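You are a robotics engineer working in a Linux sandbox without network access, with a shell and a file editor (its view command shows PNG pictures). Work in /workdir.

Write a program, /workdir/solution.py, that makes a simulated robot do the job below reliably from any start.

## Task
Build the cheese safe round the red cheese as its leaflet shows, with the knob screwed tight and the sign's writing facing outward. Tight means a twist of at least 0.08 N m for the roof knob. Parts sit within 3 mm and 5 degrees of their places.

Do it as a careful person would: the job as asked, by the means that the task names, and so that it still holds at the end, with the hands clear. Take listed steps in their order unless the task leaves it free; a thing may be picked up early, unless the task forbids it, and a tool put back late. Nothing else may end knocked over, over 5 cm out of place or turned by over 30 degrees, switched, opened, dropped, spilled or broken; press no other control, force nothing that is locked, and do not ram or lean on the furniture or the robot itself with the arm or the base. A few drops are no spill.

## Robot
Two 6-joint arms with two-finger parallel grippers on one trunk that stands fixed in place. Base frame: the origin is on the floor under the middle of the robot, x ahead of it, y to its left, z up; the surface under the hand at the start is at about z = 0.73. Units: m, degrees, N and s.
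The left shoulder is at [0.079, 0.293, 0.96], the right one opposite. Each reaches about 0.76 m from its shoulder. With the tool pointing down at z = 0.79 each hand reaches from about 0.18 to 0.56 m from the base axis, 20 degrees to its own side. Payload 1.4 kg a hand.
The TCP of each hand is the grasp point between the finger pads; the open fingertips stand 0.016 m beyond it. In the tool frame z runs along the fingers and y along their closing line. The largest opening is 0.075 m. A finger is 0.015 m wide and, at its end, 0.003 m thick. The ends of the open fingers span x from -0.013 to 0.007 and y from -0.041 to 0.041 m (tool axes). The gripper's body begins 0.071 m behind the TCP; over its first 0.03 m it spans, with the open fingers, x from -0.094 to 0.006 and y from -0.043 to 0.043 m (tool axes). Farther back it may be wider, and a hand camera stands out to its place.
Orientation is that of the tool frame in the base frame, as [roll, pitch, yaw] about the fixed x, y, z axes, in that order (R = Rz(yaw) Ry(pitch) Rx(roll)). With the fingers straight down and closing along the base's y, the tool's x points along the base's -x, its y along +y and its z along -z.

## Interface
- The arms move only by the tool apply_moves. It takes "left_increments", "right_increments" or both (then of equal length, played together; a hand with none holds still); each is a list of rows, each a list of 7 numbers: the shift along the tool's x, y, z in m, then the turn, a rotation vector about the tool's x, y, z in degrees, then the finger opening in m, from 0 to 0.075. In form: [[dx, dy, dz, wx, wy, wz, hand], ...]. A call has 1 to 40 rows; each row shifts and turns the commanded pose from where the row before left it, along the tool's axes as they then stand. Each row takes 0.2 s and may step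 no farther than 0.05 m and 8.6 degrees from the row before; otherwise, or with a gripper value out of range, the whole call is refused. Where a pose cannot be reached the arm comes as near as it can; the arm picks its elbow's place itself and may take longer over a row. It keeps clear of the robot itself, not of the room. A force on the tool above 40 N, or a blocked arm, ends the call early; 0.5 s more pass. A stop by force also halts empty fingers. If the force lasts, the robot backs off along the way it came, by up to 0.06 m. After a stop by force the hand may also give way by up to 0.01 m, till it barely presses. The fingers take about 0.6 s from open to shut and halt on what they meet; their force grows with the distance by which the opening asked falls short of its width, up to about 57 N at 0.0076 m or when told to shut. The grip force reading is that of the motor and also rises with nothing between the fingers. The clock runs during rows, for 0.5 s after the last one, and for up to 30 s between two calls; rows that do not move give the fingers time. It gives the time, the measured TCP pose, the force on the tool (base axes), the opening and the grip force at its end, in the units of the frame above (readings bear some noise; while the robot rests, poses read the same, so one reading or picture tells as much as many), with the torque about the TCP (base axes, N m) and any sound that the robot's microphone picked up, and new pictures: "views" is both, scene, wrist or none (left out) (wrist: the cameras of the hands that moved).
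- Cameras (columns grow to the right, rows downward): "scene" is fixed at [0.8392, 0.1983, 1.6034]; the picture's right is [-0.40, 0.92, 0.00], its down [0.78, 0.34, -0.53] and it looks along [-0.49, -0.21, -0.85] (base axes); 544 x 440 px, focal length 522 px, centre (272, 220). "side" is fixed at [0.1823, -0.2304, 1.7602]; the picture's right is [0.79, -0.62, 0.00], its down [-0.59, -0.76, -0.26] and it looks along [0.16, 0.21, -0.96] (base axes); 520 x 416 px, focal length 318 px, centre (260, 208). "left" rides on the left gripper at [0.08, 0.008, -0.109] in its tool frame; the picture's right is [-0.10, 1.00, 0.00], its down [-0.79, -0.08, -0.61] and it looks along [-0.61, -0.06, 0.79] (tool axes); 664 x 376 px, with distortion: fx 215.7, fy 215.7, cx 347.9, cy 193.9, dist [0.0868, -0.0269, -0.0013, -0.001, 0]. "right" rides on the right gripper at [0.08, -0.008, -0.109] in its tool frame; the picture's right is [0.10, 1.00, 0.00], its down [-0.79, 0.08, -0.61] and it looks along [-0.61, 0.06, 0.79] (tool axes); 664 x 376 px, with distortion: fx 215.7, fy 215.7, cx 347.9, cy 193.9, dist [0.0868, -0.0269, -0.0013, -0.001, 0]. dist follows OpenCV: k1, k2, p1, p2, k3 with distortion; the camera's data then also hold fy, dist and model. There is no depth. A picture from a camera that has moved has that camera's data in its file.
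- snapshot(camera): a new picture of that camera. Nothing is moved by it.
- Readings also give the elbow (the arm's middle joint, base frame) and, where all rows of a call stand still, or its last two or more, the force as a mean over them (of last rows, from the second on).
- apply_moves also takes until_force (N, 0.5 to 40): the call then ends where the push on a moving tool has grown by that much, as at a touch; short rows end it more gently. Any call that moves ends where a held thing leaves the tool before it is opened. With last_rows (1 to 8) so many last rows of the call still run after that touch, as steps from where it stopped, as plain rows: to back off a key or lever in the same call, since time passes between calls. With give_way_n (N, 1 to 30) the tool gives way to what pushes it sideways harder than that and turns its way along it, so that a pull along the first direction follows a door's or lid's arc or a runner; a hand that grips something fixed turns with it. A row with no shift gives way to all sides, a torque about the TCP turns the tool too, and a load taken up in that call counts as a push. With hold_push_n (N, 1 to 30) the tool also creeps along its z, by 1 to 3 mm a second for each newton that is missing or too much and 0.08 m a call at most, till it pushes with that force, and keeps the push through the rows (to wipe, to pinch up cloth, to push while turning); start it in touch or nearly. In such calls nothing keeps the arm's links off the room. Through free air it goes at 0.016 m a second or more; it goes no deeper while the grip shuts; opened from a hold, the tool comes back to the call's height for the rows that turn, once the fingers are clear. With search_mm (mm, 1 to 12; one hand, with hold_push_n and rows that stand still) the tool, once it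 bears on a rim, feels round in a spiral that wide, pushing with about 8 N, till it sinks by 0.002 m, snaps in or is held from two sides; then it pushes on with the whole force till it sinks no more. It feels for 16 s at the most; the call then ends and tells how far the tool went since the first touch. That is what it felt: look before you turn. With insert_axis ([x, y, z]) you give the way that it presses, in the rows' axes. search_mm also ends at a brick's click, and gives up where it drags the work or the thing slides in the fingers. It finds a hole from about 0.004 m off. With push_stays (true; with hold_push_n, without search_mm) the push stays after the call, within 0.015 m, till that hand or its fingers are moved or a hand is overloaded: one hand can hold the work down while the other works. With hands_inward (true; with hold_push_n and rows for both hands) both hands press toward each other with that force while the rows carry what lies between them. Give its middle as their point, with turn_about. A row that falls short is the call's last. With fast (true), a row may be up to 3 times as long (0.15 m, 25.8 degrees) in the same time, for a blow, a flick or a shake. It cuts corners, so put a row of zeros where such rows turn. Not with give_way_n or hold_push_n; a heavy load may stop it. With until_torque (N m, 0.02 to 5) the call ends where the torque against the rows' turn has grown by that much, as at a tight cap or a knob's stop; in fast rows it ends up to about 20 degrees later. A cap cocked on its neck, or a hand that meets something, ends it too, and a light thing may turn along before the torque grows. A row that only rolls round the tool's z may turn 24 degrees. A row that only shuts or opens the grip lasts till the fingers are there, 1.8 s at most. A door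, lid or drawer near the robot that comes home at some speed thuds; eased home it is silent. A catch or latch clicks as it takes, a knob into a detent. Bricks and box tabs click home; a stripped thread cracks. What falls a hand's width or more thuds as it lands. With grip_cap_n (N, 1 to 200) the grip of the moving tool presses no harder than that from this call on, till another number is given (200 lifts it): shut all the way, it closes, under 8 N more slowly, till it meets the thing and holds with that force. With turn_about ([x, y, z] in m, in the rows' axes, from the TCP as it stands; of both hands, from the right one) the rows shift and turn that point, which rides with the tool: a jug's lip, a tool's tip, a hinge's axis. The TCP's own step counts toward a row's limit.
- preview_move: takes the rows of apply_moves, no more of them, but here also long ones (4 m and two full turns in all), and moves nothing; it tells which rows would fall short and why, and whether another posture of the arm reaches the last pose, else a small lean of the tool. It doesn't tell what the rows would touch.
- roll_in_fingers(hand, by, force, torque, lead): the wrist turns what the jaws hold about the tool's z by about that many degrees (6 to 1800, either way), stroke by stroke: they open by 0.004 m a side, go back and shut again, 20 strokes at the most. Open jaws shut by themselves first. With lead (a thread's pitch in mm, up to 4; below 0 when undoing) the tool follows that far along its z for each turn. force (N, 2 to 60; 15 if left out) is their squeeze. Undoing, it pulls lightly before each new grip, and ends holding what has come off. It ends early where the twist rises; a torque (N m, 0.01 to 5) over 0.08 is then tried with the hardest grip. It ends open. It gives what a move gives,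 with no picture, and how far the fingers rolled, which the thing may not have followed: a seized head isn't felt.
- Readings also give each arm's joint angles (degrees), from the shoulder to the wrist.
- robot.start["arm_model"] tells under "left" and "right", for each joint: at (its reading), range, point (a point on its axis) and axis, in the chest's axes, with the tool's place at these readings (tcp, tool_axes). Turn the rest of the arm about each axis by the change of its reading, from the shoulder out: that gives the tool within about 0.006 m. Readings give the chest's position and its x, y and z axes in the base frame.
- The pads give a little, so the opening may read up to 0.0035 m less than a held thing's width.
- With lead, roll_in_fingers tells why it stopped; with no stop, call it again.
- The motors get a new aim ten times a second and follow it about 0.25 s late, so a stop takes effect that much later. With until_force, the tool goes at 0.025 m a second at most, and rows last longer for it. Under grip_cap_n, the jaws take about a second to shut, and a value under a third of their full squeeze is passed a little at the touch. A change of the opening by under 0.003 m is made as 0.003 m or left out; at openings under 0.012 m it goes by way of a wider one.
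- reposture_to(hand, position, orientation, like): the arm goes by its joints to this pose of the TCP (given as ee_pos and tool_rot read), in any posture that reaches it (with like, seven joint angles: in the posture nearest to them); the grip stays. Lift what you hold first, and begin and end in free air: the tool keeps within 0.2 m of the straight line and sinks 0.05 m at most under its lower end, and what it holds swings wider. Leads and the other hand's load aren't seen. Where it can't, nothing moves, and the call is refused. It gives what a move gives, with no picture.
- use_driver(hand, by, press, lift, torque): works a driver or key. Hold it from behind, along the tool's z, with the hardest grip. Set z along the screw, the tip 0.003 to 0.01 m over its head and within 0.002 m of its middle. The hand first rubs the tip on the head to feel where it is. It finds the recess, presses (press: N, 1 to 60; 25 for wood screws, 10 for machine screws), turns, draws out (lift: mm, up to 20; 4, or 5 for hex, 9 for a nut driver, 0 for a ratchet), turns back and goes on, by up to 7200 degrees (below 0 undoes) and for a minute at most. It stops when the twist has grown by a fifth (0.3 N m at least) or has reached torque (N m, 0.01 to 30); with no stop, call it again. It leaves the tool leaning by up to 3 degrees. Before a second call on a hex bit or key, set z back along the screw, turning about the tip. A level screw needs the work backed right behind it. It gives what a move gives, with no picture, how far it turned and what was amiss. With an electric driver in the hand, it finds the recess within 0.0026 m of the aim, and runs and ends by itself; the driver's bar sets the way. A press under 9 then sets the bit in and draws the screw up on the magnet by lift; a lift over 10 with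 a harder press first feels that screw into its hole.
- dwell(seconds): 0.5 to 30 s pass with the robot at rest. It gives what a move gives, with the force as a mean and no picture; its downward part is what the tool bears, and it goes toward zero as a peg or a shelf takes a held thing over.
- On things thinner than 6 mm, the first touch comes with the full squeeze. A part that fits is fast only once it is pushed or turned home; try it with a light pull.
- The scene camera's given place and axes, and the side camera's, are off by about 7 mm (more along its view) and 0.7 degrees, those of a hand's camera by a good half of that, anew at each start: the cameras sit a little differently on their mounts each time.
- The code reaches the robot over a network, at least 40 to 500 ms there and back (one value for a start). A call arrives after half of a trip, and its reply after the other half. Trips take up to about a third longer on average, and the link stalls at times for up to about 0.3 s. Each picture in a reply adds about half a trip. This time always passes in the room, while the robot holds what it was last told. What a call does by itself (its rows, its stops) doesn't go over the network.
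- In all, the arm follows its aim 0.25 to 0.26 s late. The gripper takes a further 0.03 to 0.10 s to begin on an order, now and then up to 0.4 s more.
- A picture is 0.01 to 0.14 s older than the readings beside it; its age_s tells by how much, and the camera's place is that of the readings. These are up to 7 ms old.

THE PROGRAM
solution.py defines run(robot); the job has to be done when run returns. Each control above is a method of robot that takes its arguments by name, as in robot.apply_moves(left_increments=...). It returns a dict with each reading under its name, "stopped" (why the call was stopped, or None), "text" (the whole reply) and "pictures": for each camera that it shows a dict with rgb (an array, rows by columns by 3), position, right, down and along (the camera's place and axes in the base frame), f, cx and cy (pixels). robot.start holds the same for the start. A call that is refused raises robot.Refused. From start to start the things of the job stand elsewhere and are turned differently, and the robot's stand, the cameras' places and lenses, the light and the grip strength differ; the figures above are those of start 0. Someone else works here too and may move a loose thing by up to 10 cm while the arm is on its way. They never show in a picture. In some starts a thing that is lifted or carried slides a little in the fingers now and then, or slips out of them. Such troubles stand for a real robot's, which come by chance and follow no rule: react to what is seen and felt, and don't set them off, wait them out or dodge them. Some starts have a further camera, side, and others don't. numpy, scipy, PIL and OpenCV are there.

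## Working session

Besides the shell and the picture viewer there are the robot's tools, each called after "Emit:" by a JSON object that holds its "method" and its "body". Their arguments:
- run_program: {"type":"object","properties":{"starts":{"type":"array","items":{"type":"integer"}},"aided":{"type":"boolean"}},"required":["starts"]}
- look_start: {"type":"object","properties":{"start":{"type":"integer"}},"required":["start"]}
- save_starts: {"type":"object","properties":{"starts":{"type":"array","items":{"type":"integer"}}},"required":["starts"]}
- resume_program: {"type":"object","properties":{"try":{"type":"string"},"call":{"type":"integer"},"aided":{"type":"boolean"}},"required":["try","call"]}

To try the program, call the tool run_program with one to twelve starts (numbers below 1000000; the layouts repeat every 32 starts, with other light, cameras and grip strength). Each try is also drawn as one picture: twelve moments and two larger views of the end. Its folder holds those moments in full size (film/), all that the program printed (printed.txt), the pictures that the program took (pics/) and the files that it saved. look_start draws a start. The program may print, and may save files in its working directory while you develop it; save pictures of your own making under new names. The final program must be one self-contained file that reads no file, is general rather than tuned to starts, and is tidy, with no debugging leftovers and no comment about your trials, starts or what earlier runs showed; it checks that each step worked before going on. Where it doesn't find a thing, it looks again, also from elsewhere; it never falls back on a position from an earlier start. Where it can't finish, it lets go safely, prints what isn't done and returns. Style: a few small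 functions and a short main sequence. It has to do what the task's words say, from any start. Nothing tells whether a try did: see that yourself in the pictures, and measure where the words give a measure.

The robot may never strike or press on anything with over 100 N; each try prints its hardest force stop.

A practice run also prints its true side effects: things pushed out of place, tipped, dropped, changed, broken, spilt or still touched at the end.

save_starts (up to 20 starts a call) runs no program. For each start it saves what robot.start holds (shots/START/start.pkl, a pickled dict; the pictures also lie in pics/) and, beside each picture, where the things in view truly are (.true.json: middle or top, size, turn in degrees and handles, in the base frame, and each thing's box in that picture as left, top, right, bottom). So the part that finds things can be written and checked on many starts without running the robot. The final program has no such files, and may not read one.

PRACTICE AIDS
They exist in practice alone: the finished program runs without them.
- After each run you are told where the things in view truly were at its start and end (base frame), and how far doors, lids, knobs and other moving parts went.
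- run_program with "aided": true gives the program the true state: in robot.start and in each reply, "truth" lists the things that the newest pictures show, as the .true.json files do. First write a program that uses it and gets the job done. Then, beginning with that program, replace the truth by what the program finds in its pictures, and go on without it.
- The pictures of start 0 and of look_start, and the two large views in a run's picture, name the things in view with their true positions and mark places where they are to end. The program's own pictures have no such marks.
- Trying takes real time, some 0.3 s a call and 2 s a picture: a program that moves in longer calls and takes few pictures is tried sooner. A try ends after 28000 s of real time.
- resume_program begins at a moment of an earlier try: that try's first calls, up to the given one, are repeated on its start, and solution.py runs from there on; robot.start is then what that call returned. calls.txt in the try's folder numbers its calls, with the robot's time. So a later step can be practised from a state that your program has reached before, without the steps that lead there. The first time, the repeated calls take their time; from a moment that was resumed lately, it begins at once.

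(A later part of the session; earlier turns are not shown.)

Emit:
{"method": "run_program", "body": {"starts": [1018,1023,1037,1048,1024,1027,1031,1041,1052,1050,1055,1026], "aided": true}}

```text
start 1018: the program ran to its end; ended at 1353 s after 644 calls; force stops 0; side effects: none; picture: runs/047_start1018/film.png
truly, at the start (base frame, m): corner post middle [0.605, 0.285, 0.802], turned -90.0 degrees; corner post middle [0.605, 0.227, 0.802], turned 0.0 degrees; corner post middle [0.605, 0.169, 0.802], turned -90.0 degrees; corner post middle [0.605, 0.111, 0.802], turned 180.0 degrees; fly screen middle [0.365, 0.23, 0.79], turned -90.0 degrees; fly screen middle [0.411, 0.23, 0.79], turned -90.0 degrees; fly screen middle [0.457, 0.23, 0.79], turned -90.0 degrees; fly screen middle [0.503, 0.23, 0.79], turned -90.0 degrees; cheese dish middle [0.403, -0.191, 0.75], turned 155.0 degrees; waxed cheese truckle middle [0.423, -0.317, 0.761], turned 89.0 degrees; cheese safe roof middle [0.565, -0.24, 0.763], turned -90.0 degrees; slate sign middle [0.36, 0.095, 0.765], turned -90.0 degrees; roof knob middle [0.542, 0.143, 0.755], turned -63.0 degrees; cheese safe base middle [0.524, -0.022, 0.754], turned -90.0 degrees; green work board middle [0.49, -0.01, 0.745], turned -90.0 degrees
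truly, at the end (base frame, m): corner post middle [0.534, 0.113, 0.808], turned -180.0 degrees; corner post middle [0.409, -0.01, 0.808], turned 0.0 degrees; corner post middle [0.41, 0.114, 0.808], turned -90.0 degrees; corner post middle [0.533, -0.012, 0.808], turned 90.0 degrees; fly screen middle [0.409, 0.052, 0.811], turned -91.0 degrees; fly screen middle [0.472, 0.113, 0.811], turned -1.0 degrees; fly screen middle [0.47, -0.011, 0.811], turned -1.0 degrees; fly screen middle [0.533, 0.05, 0.811], turned -91.0 degrees; cheese dish middle [0.472, 0.05, 0.774], turned 161.0 degrees; waxed cheese truckle middle [0.472, 0.051, 0.789], turned 92.0 degrees; cheese safe roof middle [0.471, 0.051, 0.871], turned -91.0 degrees; slate sign middle [0.382, 0.051, 0.771], turned -90.0 degrees; roof knob middle [0.471, 0.051, 0.886], turned -156.0 degrees; cheese safe base middle [0.461, 0.051, 0.754], turned -90.0 degrees; green work board middle [0.49, -0.01, 0.745], turned -90.0 degrees

start 1023: the program ran to its end; ended at 1335 s after 669 calls; force stops 0; side effects: none; picture: runs/047_start1023/film.png
truly, at the start (base frame, m): corner post middle [0.605, 0.235, 0.802], turned -90.0 degrees; corner post middle [0.605, 0.177, 0.802], turned 0.0 degrees; corner post middle [0.605, 0.119, 0.802], turned -90.0 degrees; corner post middle [0.605, 0.061, 0.802], turned -180.0 degrees; fly screen middle [0.365, 0.18, 0.79], turned -90.0 degrees; fly screen middle [0.411, 0.18, 0.79], turned -90.0 degrees; fly screen middle [0.457, 0.18, 0.79], turned -90.0 degrees; fly screen middle [0.503, 0.18, 0.79], turned -90.0 degrees; cheese dish middle [0.392, -0.235, 0.75], turned -102.0 degrees; waxed cheese truckle middle [0.361, -0.346, 0.761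], turned 154.0 degrees; cheese safe roof middle [0.565, -0.29, 0.763], turned -90.0 degrees; slate sign middle [0.36, 0.045, 0.765], turned -90.0 degrees; roof knob middle [0.312, -0.131, 0.744], turned -75.0 degrees; cheese safe base middle [0.524, -0.072, 0.754], turned -90.0 degrees; green work board middle [0.49, -0.06, 0.745], turned -90.0 degrees
truly, at the end (base frame, m): corner post middle [0.534, 0.061, 0.808], turned 179.0 degrees; corner post middle [0.408, -0.061, 0.808], turned 0.0 degrees; corner post middle [0.41, 0.063, 0.808], turned -90.0 degrees; corner post middle [0.532, -0.063, 0.808], turned 89.0 degrees; fly screen middle [0.409, 0.002, 0.811], turned -92.0 degrees; fly screen middle [0.473, 0.062, 0.811], turned -2.0 degrees; fly screen middle [0.47, -0.062, 0.811], turned -2.0 degrees; fly screen middle [0.533, -0.001, 0.811], turned -92.0 degrees; cheese dish middle [0.472, -0.001, 0.774], turned -74.0 degrees; waxed cheese truckle middle [0.47, 0.0, 0.789], turned 173.0 degrees; cheese safe roof middle [0.471, 0.0, 0.871], turned -92.0 degrees; slate sign middle [0.383, 0.001, 0.771], turned -91.0 degrees; roof knob middle [0.471, 0.0, 0.886], turned 96.0 degrees; cheese safe base middle [0.461, 0.0, 0.754], turned -91.0 degrees; green work board middle [0.49, -0.06, 0.745], turned -90.0 degrees

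start 1037: the program ran to its end; ended at 1325 s after 676 calls; force stops 0; side effects: none; picture: runs/047_start1037/film.png
truly, at the start (base frame, m): corner post middle [0.555, 0.235, 0.802], turned -90.0 degrees; corner post middle [0.555, 0.177, 0.802], turned 0.0 degrees; corner post middle [0.555, 0.119, 0.802], turned -90.0 degrees; corner post middle [0.555, 0.061, 0.802], turned -180.0 degrees; fly screen middle [0.315, 0.18, 0.79], turned -90.0 degrees; fly screen middle [0.361, 0.18, 0.79], turned -90.0 degrees; fly screen middle [0.407, 0.18, 0.79], turned -90.0 degrees; fly screen middle [0.453, 0.18, 0.79], turned -90.0 degrees; cheese dish middle [0.34, -0.225, 0.75], turned -90.0 degrees; waxed cheese truckle middle [0.284, -0.405, 0.757], turned 2.0 degrees; cheese safe roof middle [0.515, -0.29, 0.763], turned -90.0 degrees; slate sign middle [0.31, 0.045, 0.765], turned -90.0 degrees; roof knob middle [0.263, 0.067, 0.745], turned -80.0 degrees; cheese safe base middle [0.474, -0.072, 0.754], turned -90.0 degrees; green work board middle [0.44, -0.06, 0.745], turned -90.0 degrees
truly, at the end (base frame, m): corner post middle [0.508, 0.033, 0.808], turned -179.0 degrees; corner post middle [0.385, -0.092, 0.808], turned 0.0 degrees; corner post middle [0.384, 0.032, 0.808], turned -90.0 degrees; corner post middle [0.509, -0.091, 0.808], turned 90.0 degrees; fly screen middle [0.385, -0.029, 0.811], turned -90.0 degrees; fly screen middle [0.447, 0.032, 0.811], turned 0.0 degrees; fly screen middle [0.446, -0.092, 0.811], turned 0.0 degrees; fly screen middle [0.509, -0.03, 0.811], turned -91.0 degrees; cheese dish middle [0.447, -0.031, 0.774], turned -95.0 degrees; waxed cheese truckle middle [0.447, -0.03, 0.789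], turned 16.0 degrees; cheese safe roof middle [0.447, -0.03, 0.871], turned -90.0 degrees; slate sign middle [0.358, -0.031, 0.771], turned -89.0 degrees; roof knob middle [0.447, -0.03, 0.886], turned -50.0 degrees; cheese safe base middle [0.436, -0.03, 0.754], turned -90.0 degrees; green work board middle [0.44, -0.06, 0.745], turned -90.0 degrees
Trouble: stopped in row 6 (right hand): the held thing left the tool; the commanded pose is now the measured one.

start 1048: the program ran to its end; ended at 1560 s after 681 calls; force stops 0; side effects: none; picture: runs/047_start1048/film.png
truly, at the start (base frame, m): corner post middle [0.505, 0.185, 0.802], turned -90.0 degrees; corner post middle [0.505, 0.127, 0.802], turned 0.0 degrees; corner post middle [0.505, 0.069, 0.802], turned -90.0 degrees; corner post middle [0.505, 0.011, 0.802], turned -180.0 degrees; fly screen middle [0.265, 0.13, 0.79], turned -90.0 degrees; fly screen middle [0.311, 0.13, 0.79], turned -90.0 degrees; fly screen middle [0.357, 0.13, 0.79], turned -90.0 degrees; fly screen middle [0.403, 0.13, 0.79], turned -90.0 degrees; cheese dish middle [0.29, -0.275, 0.75], turned -90.0 degrees; waxed cheese truckle middle [0.317, -0.48, 0.751], turned -168.0 degrees; cheese safe roof middle [0.465, -0.34, 0.763], turned -90.0 degrees; slate sign middle [0.26, -0.005, 0.765], turned -90.0 degrees; roof knob middle [0.228, -0.117, 0.755], turned 102.0 degrees; cheese safe base middle [0.425, -0.122, 0.754], turned -90.0 degrees; green work board middle [0.39, -0.11, 0.745], turned -90.0 degrees; cheese safe leaflet middle [0.709, -0.074, 0.863], turned -102.0 degrees
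truly, at the end (base frame, m): corner post middle [0.498, -0.061, 0.808], turned 180.0 degrees; corner post middle [0.373, -0.184, 0.808], turned 1.0 degrees; corner post middle [0.374, -0.06, 0.808], turned -90.0 degrees; corner post middle [0.497, -0.185, 0.808], turned 90.0 degrees; fly screen middle [0.373, -0.121, 0.811], turned -91.0 degrees; fly screen middle [0.436, -0.06, 0.811], turned -1.0 degrees; fly screen middle [0.435, -0.184, 0.811], turned 179.0 degrees; fly screen middle [0.497, -0.123, 0.811], turned -91.0 degrees; cheese dish middle [0.436, -0.121, 0.774], turned -91.0 degrees; waxed cheese truckle middle [0.434, -0.121, 0.789], turned -161.0 degrees; cheese safe roof middle [0.435, -0.122, 0.871], turned -91.0 degrees; slate sign middle [0.347, -0.123, 0.771], turned -90.0 degrees; roof knob middle [0.435, -0.122, 0.886], turned 70.0 degrees; cheese safe base middle [0.425, -0.122, 0.754], turned -90.0 degrees; green work board middle [0.39, -0.11, 0.745], turned -90.0 degrees
Trouble: the left arm cannot reach.

start 1024: the program ran to its end; ended at 1377 s after 651 calls; force stops 0; side effects: none; picture: runs/047_start1024/film.png
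truly, at the start (base frame, m): corner post middle [0.555, 0.285, 0.802], turned -90.0 degrees; corner post middle [0.555, 0.227, 0.802], turned 0.0 degrees; corner post middle [0.555, 0.169, 0.802], turned -90.0 degrees; corner post middle [0.555, 0.111, 0.802], turned -180.0 degrees; fly screen middle [0.315, 0.23, 0.79], turned -90.0 degrees; fly screen middle [0.361, 0.23, 0.79], turned -90.0 degrees; fly screen middle [0.407, 0.23, 0.79], turned -90.0 degrees; fly screen middle [0.453, 0.23, 0.79], turned -90.0 degrees; cheese dish middle [0.34, -0.175, 0.75], turned -90.0 degrees; waxed cheese truckle middle [0.341, -0.38, 0.751], turned -114.0 degrees; cheese safe roof middle [0.515, -0.24, 0.763], turned -90.0 degrees; slate sign middle [0.31, 0.095, 0.765], turned -90.0 degrees; roof knob middle [0.285, -0.022, 0.755], turned 103.0 degrees; green work board middle [0.44, -0.01, 0.745], turned -90.0 degrees; cheese safe base middle [0.475, -0.022, 0.754], turned -90.0 degrees; cheese safe leaflet middle [0.725, 0.049, 0.863], turned -91.0 degrees
truly, at the end (base frame, m): corner post middle [0.512, 0.079, 0.808], turned -180.0 degrees; corner post middle [0.387, -0.044, 0.808], turned 0.0 degrees; corner post middle [0.388, 0.08, 0.808], turned -90.0 degrees; corner post middle [0.512, -0.044, 0.808], turned 91.0 degrees; fly screen middle [0.387, 0.018, 0.811], turned -91.0 degrees; fly screen middle [0.45, 0.08, 0.811], turned -1.0 degrees; fly screen middle [0.45, -0.045, 0.811], turned -1.0 degrees; fly screen middle [0.512, 0.017, 0.811], turned -91.0 degrees; cheese dish middle [0.451, 0.016, 0.774], turned -91.0 degrees; waxed cheese truckle middle [0.449, 0.016, 0.789], turned -111.0 degrees; cheese safe roof middle [0.45, 0.018, 0.871], turned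 -91.0 degrees; slate sign middle [0.361, 0.017, 0.771], turned -89.0 degrees; roof knob middle [0.45, 0.018, 0.886], turned 71.0 degrees; cheese safe base middle [0.439, 0.018, 0.754], turned -90.0 degrees; green work board middle [0.44, -0.01, 0.745], turned -90.0 degrees; cheese safe leaflet middle [0.725, 0.049, 0.863], turned -91.0 degrees

start 1027: the program ran to its end; ended at 1279 s after 646 calls; force stops 0; side effects: none; picture: runs/047_start1027/film.png
truly, at the start (base frame, m): corner post middle [0.605, 0.235, 0.802], turned -90.0 degrees; corner post middle [0.605, 0.177, 0.802], turned 0.0 degrees; corner post middle [0.605, 0.119, 0.802], turned -90.0 degrees; corner post middle [0.605, 0.061, 0.802], turned -180.0 degrees; fly screen middle [0.365, 0.18, 0.79], turned -90.0 degrees; fly screen middle [0.411, 0.18, 0.79], turned -90.0 degrees; fly screen middle [0.457, 0.18, 0.79], turned -90.0 degrees; fly screen middle [0.503, 0.18, 0.79], turned -90.0 degrees; cheese dish middle [0.39, -0.225, 0.75], turned -90.0 degrees; waxed cheese truckle middle [0.394, -0.383, 0.761], turned 86.0 degrees; cheese safe roof middle [0.565, -0.29, 0.763], turned -90.0 degrees; slate sign middle [0.36, 0.045, 0.765], turned -90.0 degrees; roof knob middle [0.33, -0.016, 0.755], turned 119.0 degrees; cheese safe base middle [0.524, -0.072, 0.754], turned -90.0 degrees; green work board middle [0.49, -0.06, 0.745], turned -90.0 degrees
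truly, at the end (base frame, m): corner post middle [0.534, 0.06, 0.808], turned 179.0 degrees; corner post middle [0.408, -0.061, 0.808], turned 0.0 degrees; corner post middle [0.41, 0.063, 0.808], turned -91.0 degrees; corner post middle [0.532, -0.064, 0.808], turned 89.0 degrees; fly screen middle [0.409, 0.001, 0.811], turned -92.0 degrees; fly screen middle [0.473, 0.062, 0.811], turned -2.0 degrees; fly screen middle [0.47, -0.062, 0.811], turned -2.0 degrees; fly screen middle [0.533, -0.002, 0.811], turned -92.0 degrees; cheese dish middle [0.472, -0.002, 0.774], turned -90.0 degrees; waxed cheese truckle middle [0.471, -0.002, 0.789], turned 89.0 degrees; cheese safe roof middle [0.471, 0.0, 0.871], turned -92.0 degrees; slate sign middle [0.383, 0.001, 0.771], turned -91.0 degrees; roof knob middle [0.471, 0.0, 0.886], turned 122.0 degrees; cheese safe base middle [0.461, 0.0, 0.754], turned -91.0 degrees; green work board middle [0.49, -0.06, 0.745], turned -90.0 degrees

start 1031: the program ran to its end; ended at 1456 s after 784 calls; force stops 0; side effects: none; picture: runs/047_start1031/film.png
truly, at the start (base frame, m): corner post middle [0.605, 0.285, 0.802], turned -90.0 degrees; corner post middle [0.605, 0.227, 0.802], turned 0.0 degrees; corner post middle [0.605, 0.169, 0.802], turned -90.0 degrees; corner post middle [0.605, 0.111, 0.802], turned -180.0 degrees; fly screen middle [0.365, 0.23, 0.79], turned -90.0 degrees; fly screen middle [0.411, 0.23, 0.79], turned -90.0 degrees; fly screen middle [0.457, 0.23, 0.79], turned -90.0 degrees; fly screen middle [0.503, 0.23, 0.79], turned -90.0 degrees; cheese dish middle [0.39, -0.175, 0.75], turned -90.0 degrees; waxed cheese truckle middle [0.366, -0.322, 0.761], turned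 6.0 degrees; cheese safe roof middle [0.565, -0.24, 0.763], turned -90.0 degrees; slate sign middle [0.36, 0.095, 0.765], turned -90.0 degrees; roof knob middle [0.329, -0.098, 0.755], turned 20.0 degrees; cheese safe base middle [0.525, -0.022, 0.754], turned -90.0 degrees; green work board middle [0.49, -0.01, 0.745], turned -90.0 degrees
truly, at the end (base frame, m): corner post middle [0.534, 0.112, 0.808], turned -180.0 degrees; corner post middle [0.409, -0.011, 0.808], turned 0.0 degrees; corner post middle [0.41, 0.113, 0.808], turned -90.0 degrees; corner post middle [0.533, -0.012, 0.808], turned 90.0 degrees; fly screen middle [0.409, 0.051, 0.811], turned -91.0 degrees; fly screen middle [0.472, 0.112, 0.811], turned -1.0 degrees; fly screen middle [0.47, -0.012, 0.811], turned -1.0 degrees; fly screen middle [0.533, 0.049, 0.811], turned -91.0 degrees; cheese dish middle [0.472, 0.049, 0.774], turned -88.0 degrees; waxed cheese truckle middle [0.472, 0.049, 0.789], turned 7.0 degrees; cheese safe roof middle [0.471, 0.05, 0.871], turned -91.0 degrees; slate sign middle [0.383, 0.05, 0.771], turned -90.0 degrees; roof knob middle [0.471, 0.05, 0.886], turned 19.0 degrees; cheese safe base middle [0.461, 0.05, 0.754], turned -90.0 degrees; green work board middle [0.49, -0.01, 0.745], turned -90.0 degrees

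start 1041: the program ran to its end; ended at 1379 s after 696 calls; force stops 0; side effects: none; picture: runs/047_start1041/film.png
truly, at the start (base frame, m): corner post middle [0.605, 0.335, 0.802], turned -90.0 degrees; corner post middle [0.605, 0.277, 0.802], turned 0.0 degrees; corner post middle [0.605, 0.219, 0.802], turned -90.0 degrees; corner post middle [0.605, 0.161, 0.802], turned -180.0 degrees; fly screen middle [0.365, 0.28, 0.79], turned -90.0 degrees; fly screen middle [0.411, 0.28, 0.79], turned -90.0 degrees; fly screen middle [0.457, 0.28, 0.79], turned -90.0 degrees; fly screen middle [0.503, 0.28, 0.79], turned -90.0 degrees; cheese dish middle [0.411, -0.142, 0.75], turned 107.0 degrees; waxed cheese truckle middle [0.38, -0.323, 0.751], turned 162.0 degrees; cheese safe roof middle [0.565, -0.19, 0.763], turned -90.0 degrees; slate sign middle [0.36, 0.145, 0.765], turned -90.0 degrees; roof knob middle [0.332, -0.015, 0.755], turned -122.0 degrees; cheese safe base middle [0.524, 0.028, 0.754], turned -90.0 degrees; green work board middle [0.49, 0.04, 0.745], turned -90.0 degrees
truly, at the end (base frame, m): corner post middle [0.533, 0.162, 0.808], turned -179.0 degrees; corner post middle [0.409, 0.038, 0.808], turned 0.0 degrees; corner post middle [0.409, 0.162, 0.808], turned -90.0 degrees; corner post middle [0.534, 0.038, 0.808], turned 90.0 degrees; fly screen middle [0.409, 0.1, 0.811], turned -90.0 degrees; fly screen middle [0.472, 0.162, 0.811], turned -1.0 degrees; fly screen middle [0.472, 0.038, 0.811], turned -1.0 degrees; fly screen middle [0.534, 0.099, 0.811], turned -90.0 degrees; cheese dish middle [0.472, 0.099, 0.774], turned 109.0 degrees; waxed cheese truckle middle [0.473, 0.1, 0.789], turned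 162.0 degrees; cheese safe roof middle [0.471, 0.1, 0.871], turned -91.0 degrees; slate sign middle [0.383, 0.099, 0.771], turned -90.0 degrees; roof knob middle [0.471, 0.1, 0.886], turned -124.0 degrees; cheese safe base middle [0.461, 0.1, 0.754], turned -90.0 degrees; green work board middle [0.49, 0.04, 0.745], turned -90.0 degrees
Trouble: the cheese is not seated.
Trouble: the cheese is not seated.

start 1052: the program ran to its end; ended at 1552 s after 675 calls; force stops 0; side effects: none; picture: runs/047_start1052/film.png
truly, at the start (base frame, m): corner post middle [0.505, 0.185, 0.802], turned -90.0 degrees; corner post middle [0.505, 0.127, 0.802], turned 0.0 degrees; corner post middle [0.505, 0.069, 0.802], turned -90.0 degrees; corner post middle [0.505, 0.011, 0.802], turned -180.0 degrees; fly screen middle [0.265, 0.13, 0.79], turned -90.0 degrees; fly screen middle [0.311, 0.13, 0.79], turned -90.0 degrees; fly screen middle [0.357, 0.13, 0.79], turned -90.0 degrees; fly screen middle [0.403, 0.13, 0.79], turned -90.0 degrees; cheese dish middle [0.29, -0.275, 0.75], turned -90.0 degrees; waxed cheese truckle middle [0.306, -0.469, 0.751], turned -1.0 degrees; cheese safe roof middle [0.465, -0.34, 0.763], turned -90.0 degrees; slate sign middle [0.26, -0.005, 0.765], turned -90.0 degrees; roof knob middle [0.246, -0.192, 0.755], turned 78.0 degrees; cheese safe base middle [0.425, -0.122, 0.754], turned -90.0 degrees; green work board middle [0.39, -0.11, 0.745], turned -90.0 degrees; red napkin middle [0.615, 0.398, 0.747], its own corners [[0.594, 0.502, 0.731], [0.522, 0.385, 0.735], [0.606, 0.254, 0.756], [0.717, 0.454, 0.731]], 35% lying open
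truly, at the end (base frame, m): corner post middle [0.498, -0.061, 0.808], turned 180.0 degrees; corner post middle [0.373, -0.184, 0.808], turned 0.0 degrees; corner post middle [0.374, -0.06, 0.808], turned -90.0 degrees; corner post middle [0.497, -0.185, 0.808], turned 90.0 degrees; fly screen middle [0.373, -0.121, 0.811], turned -91.0 degrees; fly screen middle [0.436, -0.06, 0.811], turned -1.0 degrees; fly screen middle [0.435, -0.184, 0.811], turned -1.0 degrees; fly screen middle [0.498, -0.123, 0.811], turned -91.0 degrees; cheese dish middle [0.435, -0.122, 0.774], turned -91.0 degrees; waxed cheese truckle middle [0.435, -0.122, 0.789], turned 4.0 degrees; cheese safe roof middle [0.435, -0.122, 0.871], turned -91.0 degrees; slate sign middle [0.347, -0.121, 0.771], turned -90.0 degrees; roof knob middle [0.435, -0.122, 0.886], turned 88.0 degrees; green work board middle [0.39, -0.11, 0.745], turned -90.0 degrees; cheese safe base middle [0.425, -0.122, 0.754], turned -90.0 degrees

start 1050: the program ran to its end; ended at 1330 s after 654 calls; force stops 0; side effects: none; picture: runs/047_start1050/film.png
truly, at the start (base frame, m): corner post middle [0.605, 0.285, 0.802], turned -90.0 degrees; corner post middle [0.605, 0.227, 0.802], turned 0.0 degrees; corner post middle [0.605, 0.169, 0.802], turned -90.0 degrees; corner post middle [0.605, 0.111, 0.802], turned 180.0 degrees; fly screen middle [0.365, 0.23, 0.79], turned -90.0 degrees; fly screen middle [0.411, 0.23, 0.79], turned -90.0 degrees; fly screen middle [0.457, 0.23, 0.79], turned -90.0 degrees; fly screen middle [0.503, 0.23, 0.79], turned -90.0 degrees; cheese dish middle [0.403, -0.191, 0.75], turned 155.0 degrees; waxed cheese truckle middle [0.423, -0.317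, 0.761], turned 89.0 degrees; cheese safe roof middle [0.565, -0.24, 0.763], turned -90.0 degrees; slate sign middle [0.36, 0.095, 0.765], turned -90.0 degrees; roof knob middle [0.542, 0.143, 0.755], turned -63.0 degrees; green work board middle [0.49, -0.01, 0.745], turned -90.0 degrees; cheese safe base middle [0.524, -0.022, 0.754], turned -90.0 degrees
truly, at the end (base frame, m): corner post middle [0.534, 0.112, 0.808], turned 180.0 degrees; corner post middle [0.408, -0.01, 0.808], turned -1.0 degrees; corner post middle [0.41, 0.114, 0.808], turned -90.0 degrees; corner post middle [0.532, -0.012, 0.808], turned 89.0 degrees; fly screen middle [0.409, 0.052, 0.811], turned -91.0 degrees; fly screen middle [0.473, 0.113, 0.811], turned -1.0 degrees; fly screen middle [0.47, -0.011, 0.811], turned -1.0 degrees; fly screen middle [0.533, 0.049, 0.811], turned -91.0 degrees; cheese dish middle [0.472, 0.049, 0.774], turned 157.0 degrees; waxed cheese truckle middle [0.472, 0.049, 0.789], turned 93.0 degrees; cheese safe roof middle [0.471, 0.051, 0.871], turned -92.0 degrees; slate sign middle [0.382, 0.052, 0.771], turned -90.0 degrees; roof knob middle [0.471, 0.051, 0.886], turned 144.0 degrees; cheese safe base middle [0.461, 0.051, 0.754], turned -91.0 degrees; green work board middle [0.49, -0.01, 0.745], turned -90.0 degrees

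start 1055: the program ran to its end; ended at 1467 s after 743 calls; force stops 0; side effects: none; picture: runs/047_start1055/film.png
truly, at the start (base frame, m): corner post middle [0.605, 0.235, 0.802], turned -90.0 degrees; corner post middle [0.605, 0.177, 0.802], turned 0.0 degrees; corner post middle [0.605, 0.119, 0.802], turned -90.0 degrees; corner post middle [0.605, 0.061, 0.802], turned -180.0 degrees; fly screen middle [0.365, 0.18, 0.79], turned -90.0 degrees; fly screen middle [0.411, 0.18, 0.79], turned -90.0 degrees; fly screen middle [0.457, 0.18, 0.79], turned -90.0 degrees; fly screen middle [0.503, 0.18, 0.79], turned -90.0 degrees; cheese dish middle [0.392, -0.235, 0.75], turned -102.0 degrees; waxed cheese truckle middle [0.361, -0.346, 0.761], turned 154.0 degrees; cheese safe roof middle [0.565, -0.29, 0.763], turned -90.0 degrees; slate sign middle [0.36, 0.045, 0.765], turned -90.0 degrees; roof knob middle [0.312, -0.131, 0.744], turned -75.0 degrees; cheese safe base middle [0.524, -0.072, 0.754], turned -90.0 degrees; green work board middle [0.49, -0.06, 0.745], turned -90.0 degrees
truly, at the end (base frame, m): corner post middle [0.537, 0.058, 0.808], turned 179.0 degrees; corner post middle [0.409, -0.063, 0.808], turned -1.0 degrees; corner post middle [0.413, 0.061, 0.808], turned -91.0 degrees; corner post middle [0.533, -0.066, 0.808], turned 89.0 degrees; fly screen middle [0.411, 0.0, 0.811], turned -92.0 degrees; fly screen middle [0.475, 0.06, 0.811], turned -2.0 degrees; fly screen middle [0.471, -0.064, 0.811], turned -2.0 degrees; fly screen middle [0.535, -0.005, 0.811], turned -92.0 degrees; cheese dish middle [0.474, -0.004, 0.774], turned -72.0 degrees; waxed cheese truckle middle [0.473, -0.002, 0.789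], turned 148.0 degrees; cheese safe roof middle [0.473, -0.002, 0.871], turned -92.0 degrees; slate sign middle [0.384, -0.001, 0.771], turned -91.0 degrees; roof knob middle [0.473, -0.002, 0.886], turned 33.0 degrees; cheese safe base middle [0.462, -0.002, 0.754], turned -91.0 degrees; green work board middle [0.49, -0.06, 0.745], turned -90.0 degrees
Trouble: the cheese is not seated.

start 1026: the program ran to its end; ended at 1299 s after 668 calls; force stops 0; side effects: none; picture: runs/047_start1026/film.png
truly, at the start (base frame, m): corner post middle [0.605, 0.285, 0.802], turned -90.0 degrees; corner post middle [0.605, 0.227, 0.802], turned 0.0 degrees; corner post middle [0.605, 0.169, 0.802], turned -90.0 degrees; corner post middle [0.605, 0.111, 0.802], turned 180.0 degrees; fly screen middle [0.365, 0.23, 0.79], turned -90.0 degrees; fly screen middle [0.411, 0.23, 0.79], turned -90.0 degrees; fly screen middle [0.457, 0.23, 0.79], turned -90.0 degrees; fly screen middle [0.503, 0.23, 0.79], turned -90.0 degrees; cheese dish middle [0.376, -0.184, 0.75], turned 175.0 degrees; waxed cheese truckle middle [0.356, -0.362, 0.756], turned 85.0 degrees; cheese safe roof middle [0.565, -0.24, 0.763], turned -90.0 degrees; slate sign middle [0.36, 0.095, 0.765], turned -90.0 degrees; roof knob middle [0.318, 0.129, 0.745], turned 168.0 degrees; green work board middle [0.49, -0.01, 0.745], turned -90.0 degrees; cheese safe base middle [0.524, -0.022, 0.754], turned -90.0 degrees
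truly, at the end (base frame, m): corner post middle [0.534, 0.112, 0.808], turned -179.0 degrees; corner post middle [0.409, -0.011, 0.808], turned -1.0 degrees; corner post middle [0.41, 0.113, 0.808], turned -91.0 degrees; corner post middle [0.533, -0.012, 0.808], turned 90.0 degrees; fly screen middle [0.409, 0.051, 0.811], turned -91.0 degrees; fly screen middle [0.472, 0.113, 0.811], turned -1.0 degrees; fly screen middle [0.472, -0.012, 0.811], turned -1.0 degrees; fly screen middle [0.534, 0.05, 0.811], turned -91.0 degrees; cheese dish middle [0.472, 0.049, 0.774], turned 180.0 degrees; waxed cheese truckle middle [0.471, 0.049, 0.789], turned 89.0 degrees; cheese safe roof middle [0.471, 0.051, 0.871], turned -91.0 degrees; slate sign middle [0.383, 0.051, 0.771], turned -90.0 degrees; roof knob middle [0.471, 0.051, 0.886], turned 168.0 degrees; cheese safe base middle [0.461, 0.051, 0.754], turned -90.0 degrees; green work board middle [0.49, -0.01, 0.745], turned -90.0 degrees
Trouble: the dish is not where it was.
```

```bash
cd /workdir; for s in 1018 1037 1048 1041 1055 1026; do echo "== $s"; ./sm.sh 047_start$s | cut -c1-230; done
```

```text
== 1018
looking round@0
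dish@9 -2 s0.9(0.6 -0.1 -0.7) tb[0.6 0.1 0.7]t0
making room@38 1
drawing the base near@73
cheese@87 0 s0.7(0.4 0.4 0.2) tb[-0. 0.1 0.3]t0
post 1@116 R0.1 -0 s0.8(0.2 0.3 0.2) tb[-0.1 -0.1 0.5]t0
post 2@152 F53:-3.0 R0.6 0 s0.6(0.2 -0.1 -0.1) tb[-0.2 0.7 0.9]t0
post 3@186 R0.6 0 s0.6(-0.0 0.1 0.2) tb[0.1 -0.1 0.5]t0
post 4@220 R0.2 0 s0.6(-0.0 0.1 0.2) tb[-0.1 -0.1 0.4]t0
screen 1@254 R-1.3 -2 s0.8(0.5 -0.0 -0.0) tb[0.7 0.3 0.1]t0
screen 2@289 R-4.2 -2 s0.8(1.0 0.0 -0.1) tb[0.2 -0.8 0.2]t0
screen 3@324 R-0.4 -1 s0.8(-0.0 -0.2 -0.0) tb[-0. -0.4 -0. ]t0
screen 4@358 R0.3 -0 s0.8(1.0 -0.2 -0.2) tb[-0. -0.4 0.2]t0
roof@394 -0 s0.7(1.4 0.4 0.3) tb[-0.4 0.8 0.2]t0
knob@424 -1 s0.8(1.1 0.4 0.7) tb[0.1 -0.1 -0.7]t0
screwing@455 k18.3 8 12 3 8 6 8 7 6 9 7 9 5 k16.4 11 10 6 7 10 4 4 10 5 9 7 8 k14.8 10 6 5 8 14 2 9 5 7 10 7 6 k12.5 9 9 6 13 11 17 30 k12.0 43
sign@609 R-0.0 -0 s0.5(0.1 -0.0 0.1) tb[-0.7 -0.3 -0.1]t0
writing outward@641
clear@642
end real 1377 s cpu 168@644
== 1037
looking round@0
dish@17 -1 s0.9(-0.4 -0.1 -0.5) tb[0.6 0.2 0.5]t0
making room@46
drawing the base near@46
cheese@61 !!@75 stopped in row 6 (right hand): the held thing left t; T-5.9 0 s0.8(0.4 -0.7 0.1) tb[-0.3 1. 0.4]t0
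post 1@112 R-0.1 -1 s0.7(0.1 0.5 0.1) tb[-0.3 -0.4 0.6]t0
post 2@147 R0.4 -0 s0.7(0.3 0.0 -0.4) tb[-0.2 0.5 1.2]t0
post 3@182 R0.3 -0 s0.7(0.4 -0.0 0.0) tb[-0.4 0.2 0.7]t0
post 4@214 R3.7 0 s0.7(0.3 0.0 0.1) tb[-0.5 0.3 0.6]t0
screen 1@249 R-0.4 -1 s0.8(0.2 0.0 0.1) tb[0.4 0.6 -0.2]t0
screen 2@286 R-1.2 -2 s0.7(0.0 0.0 -0.0) tb[-0.2 -0.5 0. ]t0
screen 3@322 R-0.5 -2 s0.8(0.0 -0.2 0.0) tb[0.8 -0.4 -0.1]t0
screen 4@357 R-0.5 -1 s0.8(1.1 -0.1 -0.1) tb[-0.3 0.1 0.2]t0
roof@393 -0 s0.7(0.6 0.1 0.2) tb[-0.4 0.8 -0.8]t0
knob@421 -1 s0.7(0.5 0.3 0.6) tb[-0.3 -0.6 -0.6]t0
screwing@457 k18.3 6 11 6 6 10 9 6 7 6 6 2 8 9 9 10 5 k15.3 9 10 11 8 6 12 8 7 7 9 11 13 10 11 9 4 k14.4 7 10 13 4 10 8 7 4 6 10 10 4 9 11 8 7 k12.7 8 10 11 41 k12.3 41
sign@611 -0 R-0.3 -0 s0.5(0.2 -0.8 0.5) tb[0.2 0.3 -0.5]t0
writing outward@673
clear@674
end real 1404 s cpu 174@676
== 1048
looking round@0
dish@12 1 s0.9(0.3 0.6 -0.4) tb[-0.3 0.3 0.4]t0
making room@43
drawing the base near@43
cheese@43 T-8.1 1 0 s0.7(-0.1 0.2 0.0) tb[-1. 1.6 0.4]t0
post 1@75 R0.0 -0 s0.7(1.4 0.5 -0.0) tb[-0.6 -0.2 0.8]t0
post 2@112 !!@127 the left arm cannot reach; -0 R-0.4 -0 s0.6(0.3 -0.2 -0.6) tb[-0.4 -0.4 1.3]t0
post 3@190 F60:-3.4 R-0.9 -1 s0.7(0.4 0.1 0.8) tb[-0.6 -1. -0. ]t0
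post 4@225 R0.7 15 15 0 s0.6(-0.6 -0.2 0.1) tb[-1. -1. 0.6]t0
screen 1@270 R-1.4 -2 s0.5(0.1 -0.0 0.3) tb[0.7 -0.6 -0.4]t0
screen 2@306 R0.4 -1 s0.7(-0.0 -0.0 -0.0) tb[0.4 0.1 0.1]t0
screen 3@344 R-1.0 -1 s0.8(-0.1 0.1 0.4) tb[-0.7 -0.3 -0.5]t0
screen 4@380 R-0.7 -1 s0.8(0.3 -0.1 0.3) tb[-0.5 -0.5 -0.3]t0
roof@414 -0 s0.7(0.8 0.2 0.3) tb[-0.3 0.2 -0.9]t0
knob@443 -0 s0.8(0.9 0.1 0.7) tb[-0.2 0.4 -0.8]t0
screwing@475 k18.4 6 8 7 5 4 2 7 10 8 10 6 7 9 9 4 8 6 9 7 8 k16.2 6 12 8 8 7 8 9 10 10 8 5 7 5 7 9 7 7 2 9 6 k13.9 7 10 10 9 6 8 9 6 9 9 8 7 19 k12.3 41
sign@615 0 R-0.3 -0 s0.6(0.1 -0.6 0.5) tb[0.9 0.3 -0.6]t0
writing outward@678
clear@679
end real 1470 s cpu 162@681
== 1041
looking round@0
dish@16 -1 s0.9(-1.3 -0.2 -0.5) tb[-0.6 0.2 0.5]t0
making room@44
drawing the base near@44
cheese@57 2 1 1 1 s0.7(2.5 -1.3 0.2) tb[0.1 0.4 0.3]t0 !!@98 the cheese is not seated; 1 2 1 s0.7(2.2 -0.7 0.3) tb[-0.8 -0.2 0.1]t0 !!@142 the cheese is not seated; 1 1 s0.8(1.4 0.4 0.3) tb[-1. 0.8 0.2]t0
post 1@182 R0.6 15 -0 s0.8(0.0 0.1 -0.1) tb[-0.5 1.3 0.9]t0
post 2@224 R0.4 -0 s0.7(0.1 -0.2 -0.3) tb[-0. 1.5 1.1]t0
post 3@257 F71:-3.7 F72:4.1 R0.1 0 s0.7(-0.2 -0.2 0.0) tb[-0.4 1.1 0.7]t0
post 4@290 R0.2 -0 s0.7(0.1 0.1 0.3) tb[0.1 0.6 0.4]t0
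screen 1@323 R-0.8 -1 s0.8(0.7 -0.1 0.2) tb[-0.8 1.6 -0.2]t0
screen 2@359 R0.3 -1 s0.8(0.3 -0.1 -0.0) tb[0.1 0.1 0. ]t0
screen 3@394 R0.5 -1 s0.7(0.0 -0.1 0.0) tb[1.2 -0.2 -0.1]t0
screen 4@429 R0.7 -0 s0.8(1.3 -0.2 -0.5) tb[-0.4 0.1 0.6]t0
roof@465 -0 s0.7(0.8 -0.0 0.4) tb[-0.2 0.9 0. ]t0
knob@493 -1 s0.8(0.7 -0.0 0.7) tb[0.1 0.1 -0.8]t0
screwing@523 k18.2 10 6 6 4 7 8 7 7 6 6 8 6 7 4 10 5 k16.1 11 6 6 5 5 11 7 7 4 5 6 8 11 11 10 7 k14.1 5 12 6 10 4 5 4 8 8 5 8 3 5 20 k12.2 30
sign@660 R-0.2 -0 s0.4(-0. -0.5 0.3) tb[0.4 0.1 -0.3]t0
writing outward@693
clear@694
end real 1446 s cpu 166@696
== 1055
looking round@0
dish@12 -1 s0.9(-1.3 -0.8 -0.6) tb[0.2 -0. 0.7]t0
making room@42 2
drawing the base near@75
cheese@90 1 1 s0.7(1.1 -0.9 0.1) tb[-0.4 -0.4 0.4]t0 !!@122 the cheese is not seated; 0 s0.6(0.0 0.4 0.1) tb[-0.1 0.2 0.3]t0
post 1@158 R0.4 15 15 15 15 -0 s0.7(-0.1 0.4 0.0) tb[-0.6 -0.3 0.7]t0
post 2@213 R-0.2 -1 s0.6(0.3 -0.5 -0.) tb[-0.2 0.3 0.8]t0
post 3@247 F70:-3.2 F71:3.7 R0.8 15 15 14 15 -0 s0.7(-0.3 -0.3 0.0) tb[-0.5 0.5 0.6]t0
post 4@301 R-1.0 0 s0.6(-0.3 -0.1 0.3) tb[0.3 0.3 0.4]t0
screen 1@335 F87:-4.8 R-0.9 93 96 -2 s0.6(0.0 -0.0 -0.0) tb[1.1 -0.6 0.1]t0
screen 2@379 R0.1 95 -2 s0.8(0.3 -0.0 -0.0) tb[-0.5 -0.1 0.1]t0
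screen 3@418 R0.5 -1 s0.7(-0.1 -0.4 -0.0) tb[-0.1 0.1 0.1]t0
screen 4@452 R0.4 -1 s0.9(0.3 -0. -0.6) tb[-0.4 0.5 0.6]t0
roof@489 -0 s0.7(0.2 0.5 0.5) tb[0.2 -0.4 -1.1]t0
knob@518 -0 s0.8(0.2 0.5 0.9) tb[0.3 -0.3 -0.9]t0
screwing@548 k18.2 8 9 4 3 13 8 5 6 4 10 11 9 k16.2 4 12 2 9 10 8 7 11 8 7 8 7 k14.8 5 5 9 11 10 7 11 9 4 10 5 9 k13.0 9 10 6 10 11 12 9 17 21 k11.7 36
sign@708 R0.0 -0 s0.5(0.0 -0.5 0.1) tb[-0.5 -0.2 -0.1]t0
writing outward@740
clear@741
end real 1468 s cpu 164@743
== 1026
looking round@0
dish@14 !!@19 the dish is not where it was; -1 s0.9(-1.0 -0.8 -0.5) tb[0.1 -0.1 0.5]t0
making room@57
drawing the base near@57
cheese@71 1 0 s0.8(0.0 -0.7 0.0) tb[-0.3 -0.1 0.5]t0
post 1@104 R0.6 15 -0 s0.8(-0.1 0.4 0.0) tb[-0.1 0.1 0.7]t0
post 2@146 F48:-6.0 R-6.7 15 15 15 0 s0.7(0.4 -0.0 -0.2) tb[-0.3 0.6 1. ]t0
post 3@194 R0.3 -0 s0.7(0.2 -0.2 0.1) tb[-0.6 0.8 0.6]t0
post 4@228 R0.4 -0 s0.8(-0.2 0.3 0.2) tb[0.2 0.1 0.5]t0
screen 1@261 R0.0 -2 s0.8(0.8 -0.1 -0.2) tb[0.1 0.8 0.3]t0
screen 2@296 R-0.9 -2 s0.8(0.8 -0.1 -0.1) tb[-0. 0.1 0.2]t0
screen 3@332 R0.5 95 -2 s0.8(-0.1 -0.1 -0.0) tb[-0. -0.2 0. ]t0
screen 4@372 R0.6 -1 s0.8(1.1 -0.2 -0.5) tb[-0.2 0.9 0.5]t0
roof@408 -0 s0.8(0.3 0.3 0.4) tb[0.1 0.3 -0.9]t0
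knob@437 -1 s0.9(0.3 0.3 0.5) tb[0.1 -0.7 -0.6]t0
screwing@470 k18.0 4 7 8 8 6 11 8 6 11 7 9 6 5 9 7 7 k16.2 6 10 12 10 6 7 7 7 5 2 4 4 3 9 5 10 k14.4 8 12 4 7 9 8 5 8 4 8 7 7 5 3 9 7 k12.7 5 1 9 5 9 20 k12.0 23
sign@632 R0.1 -1 s0.5(0.3 -0.3 0.4) tb[0.3 0.8 -0.5]t0
writing outward@665
clear@666
end real 1313 s cpu 156@668
```

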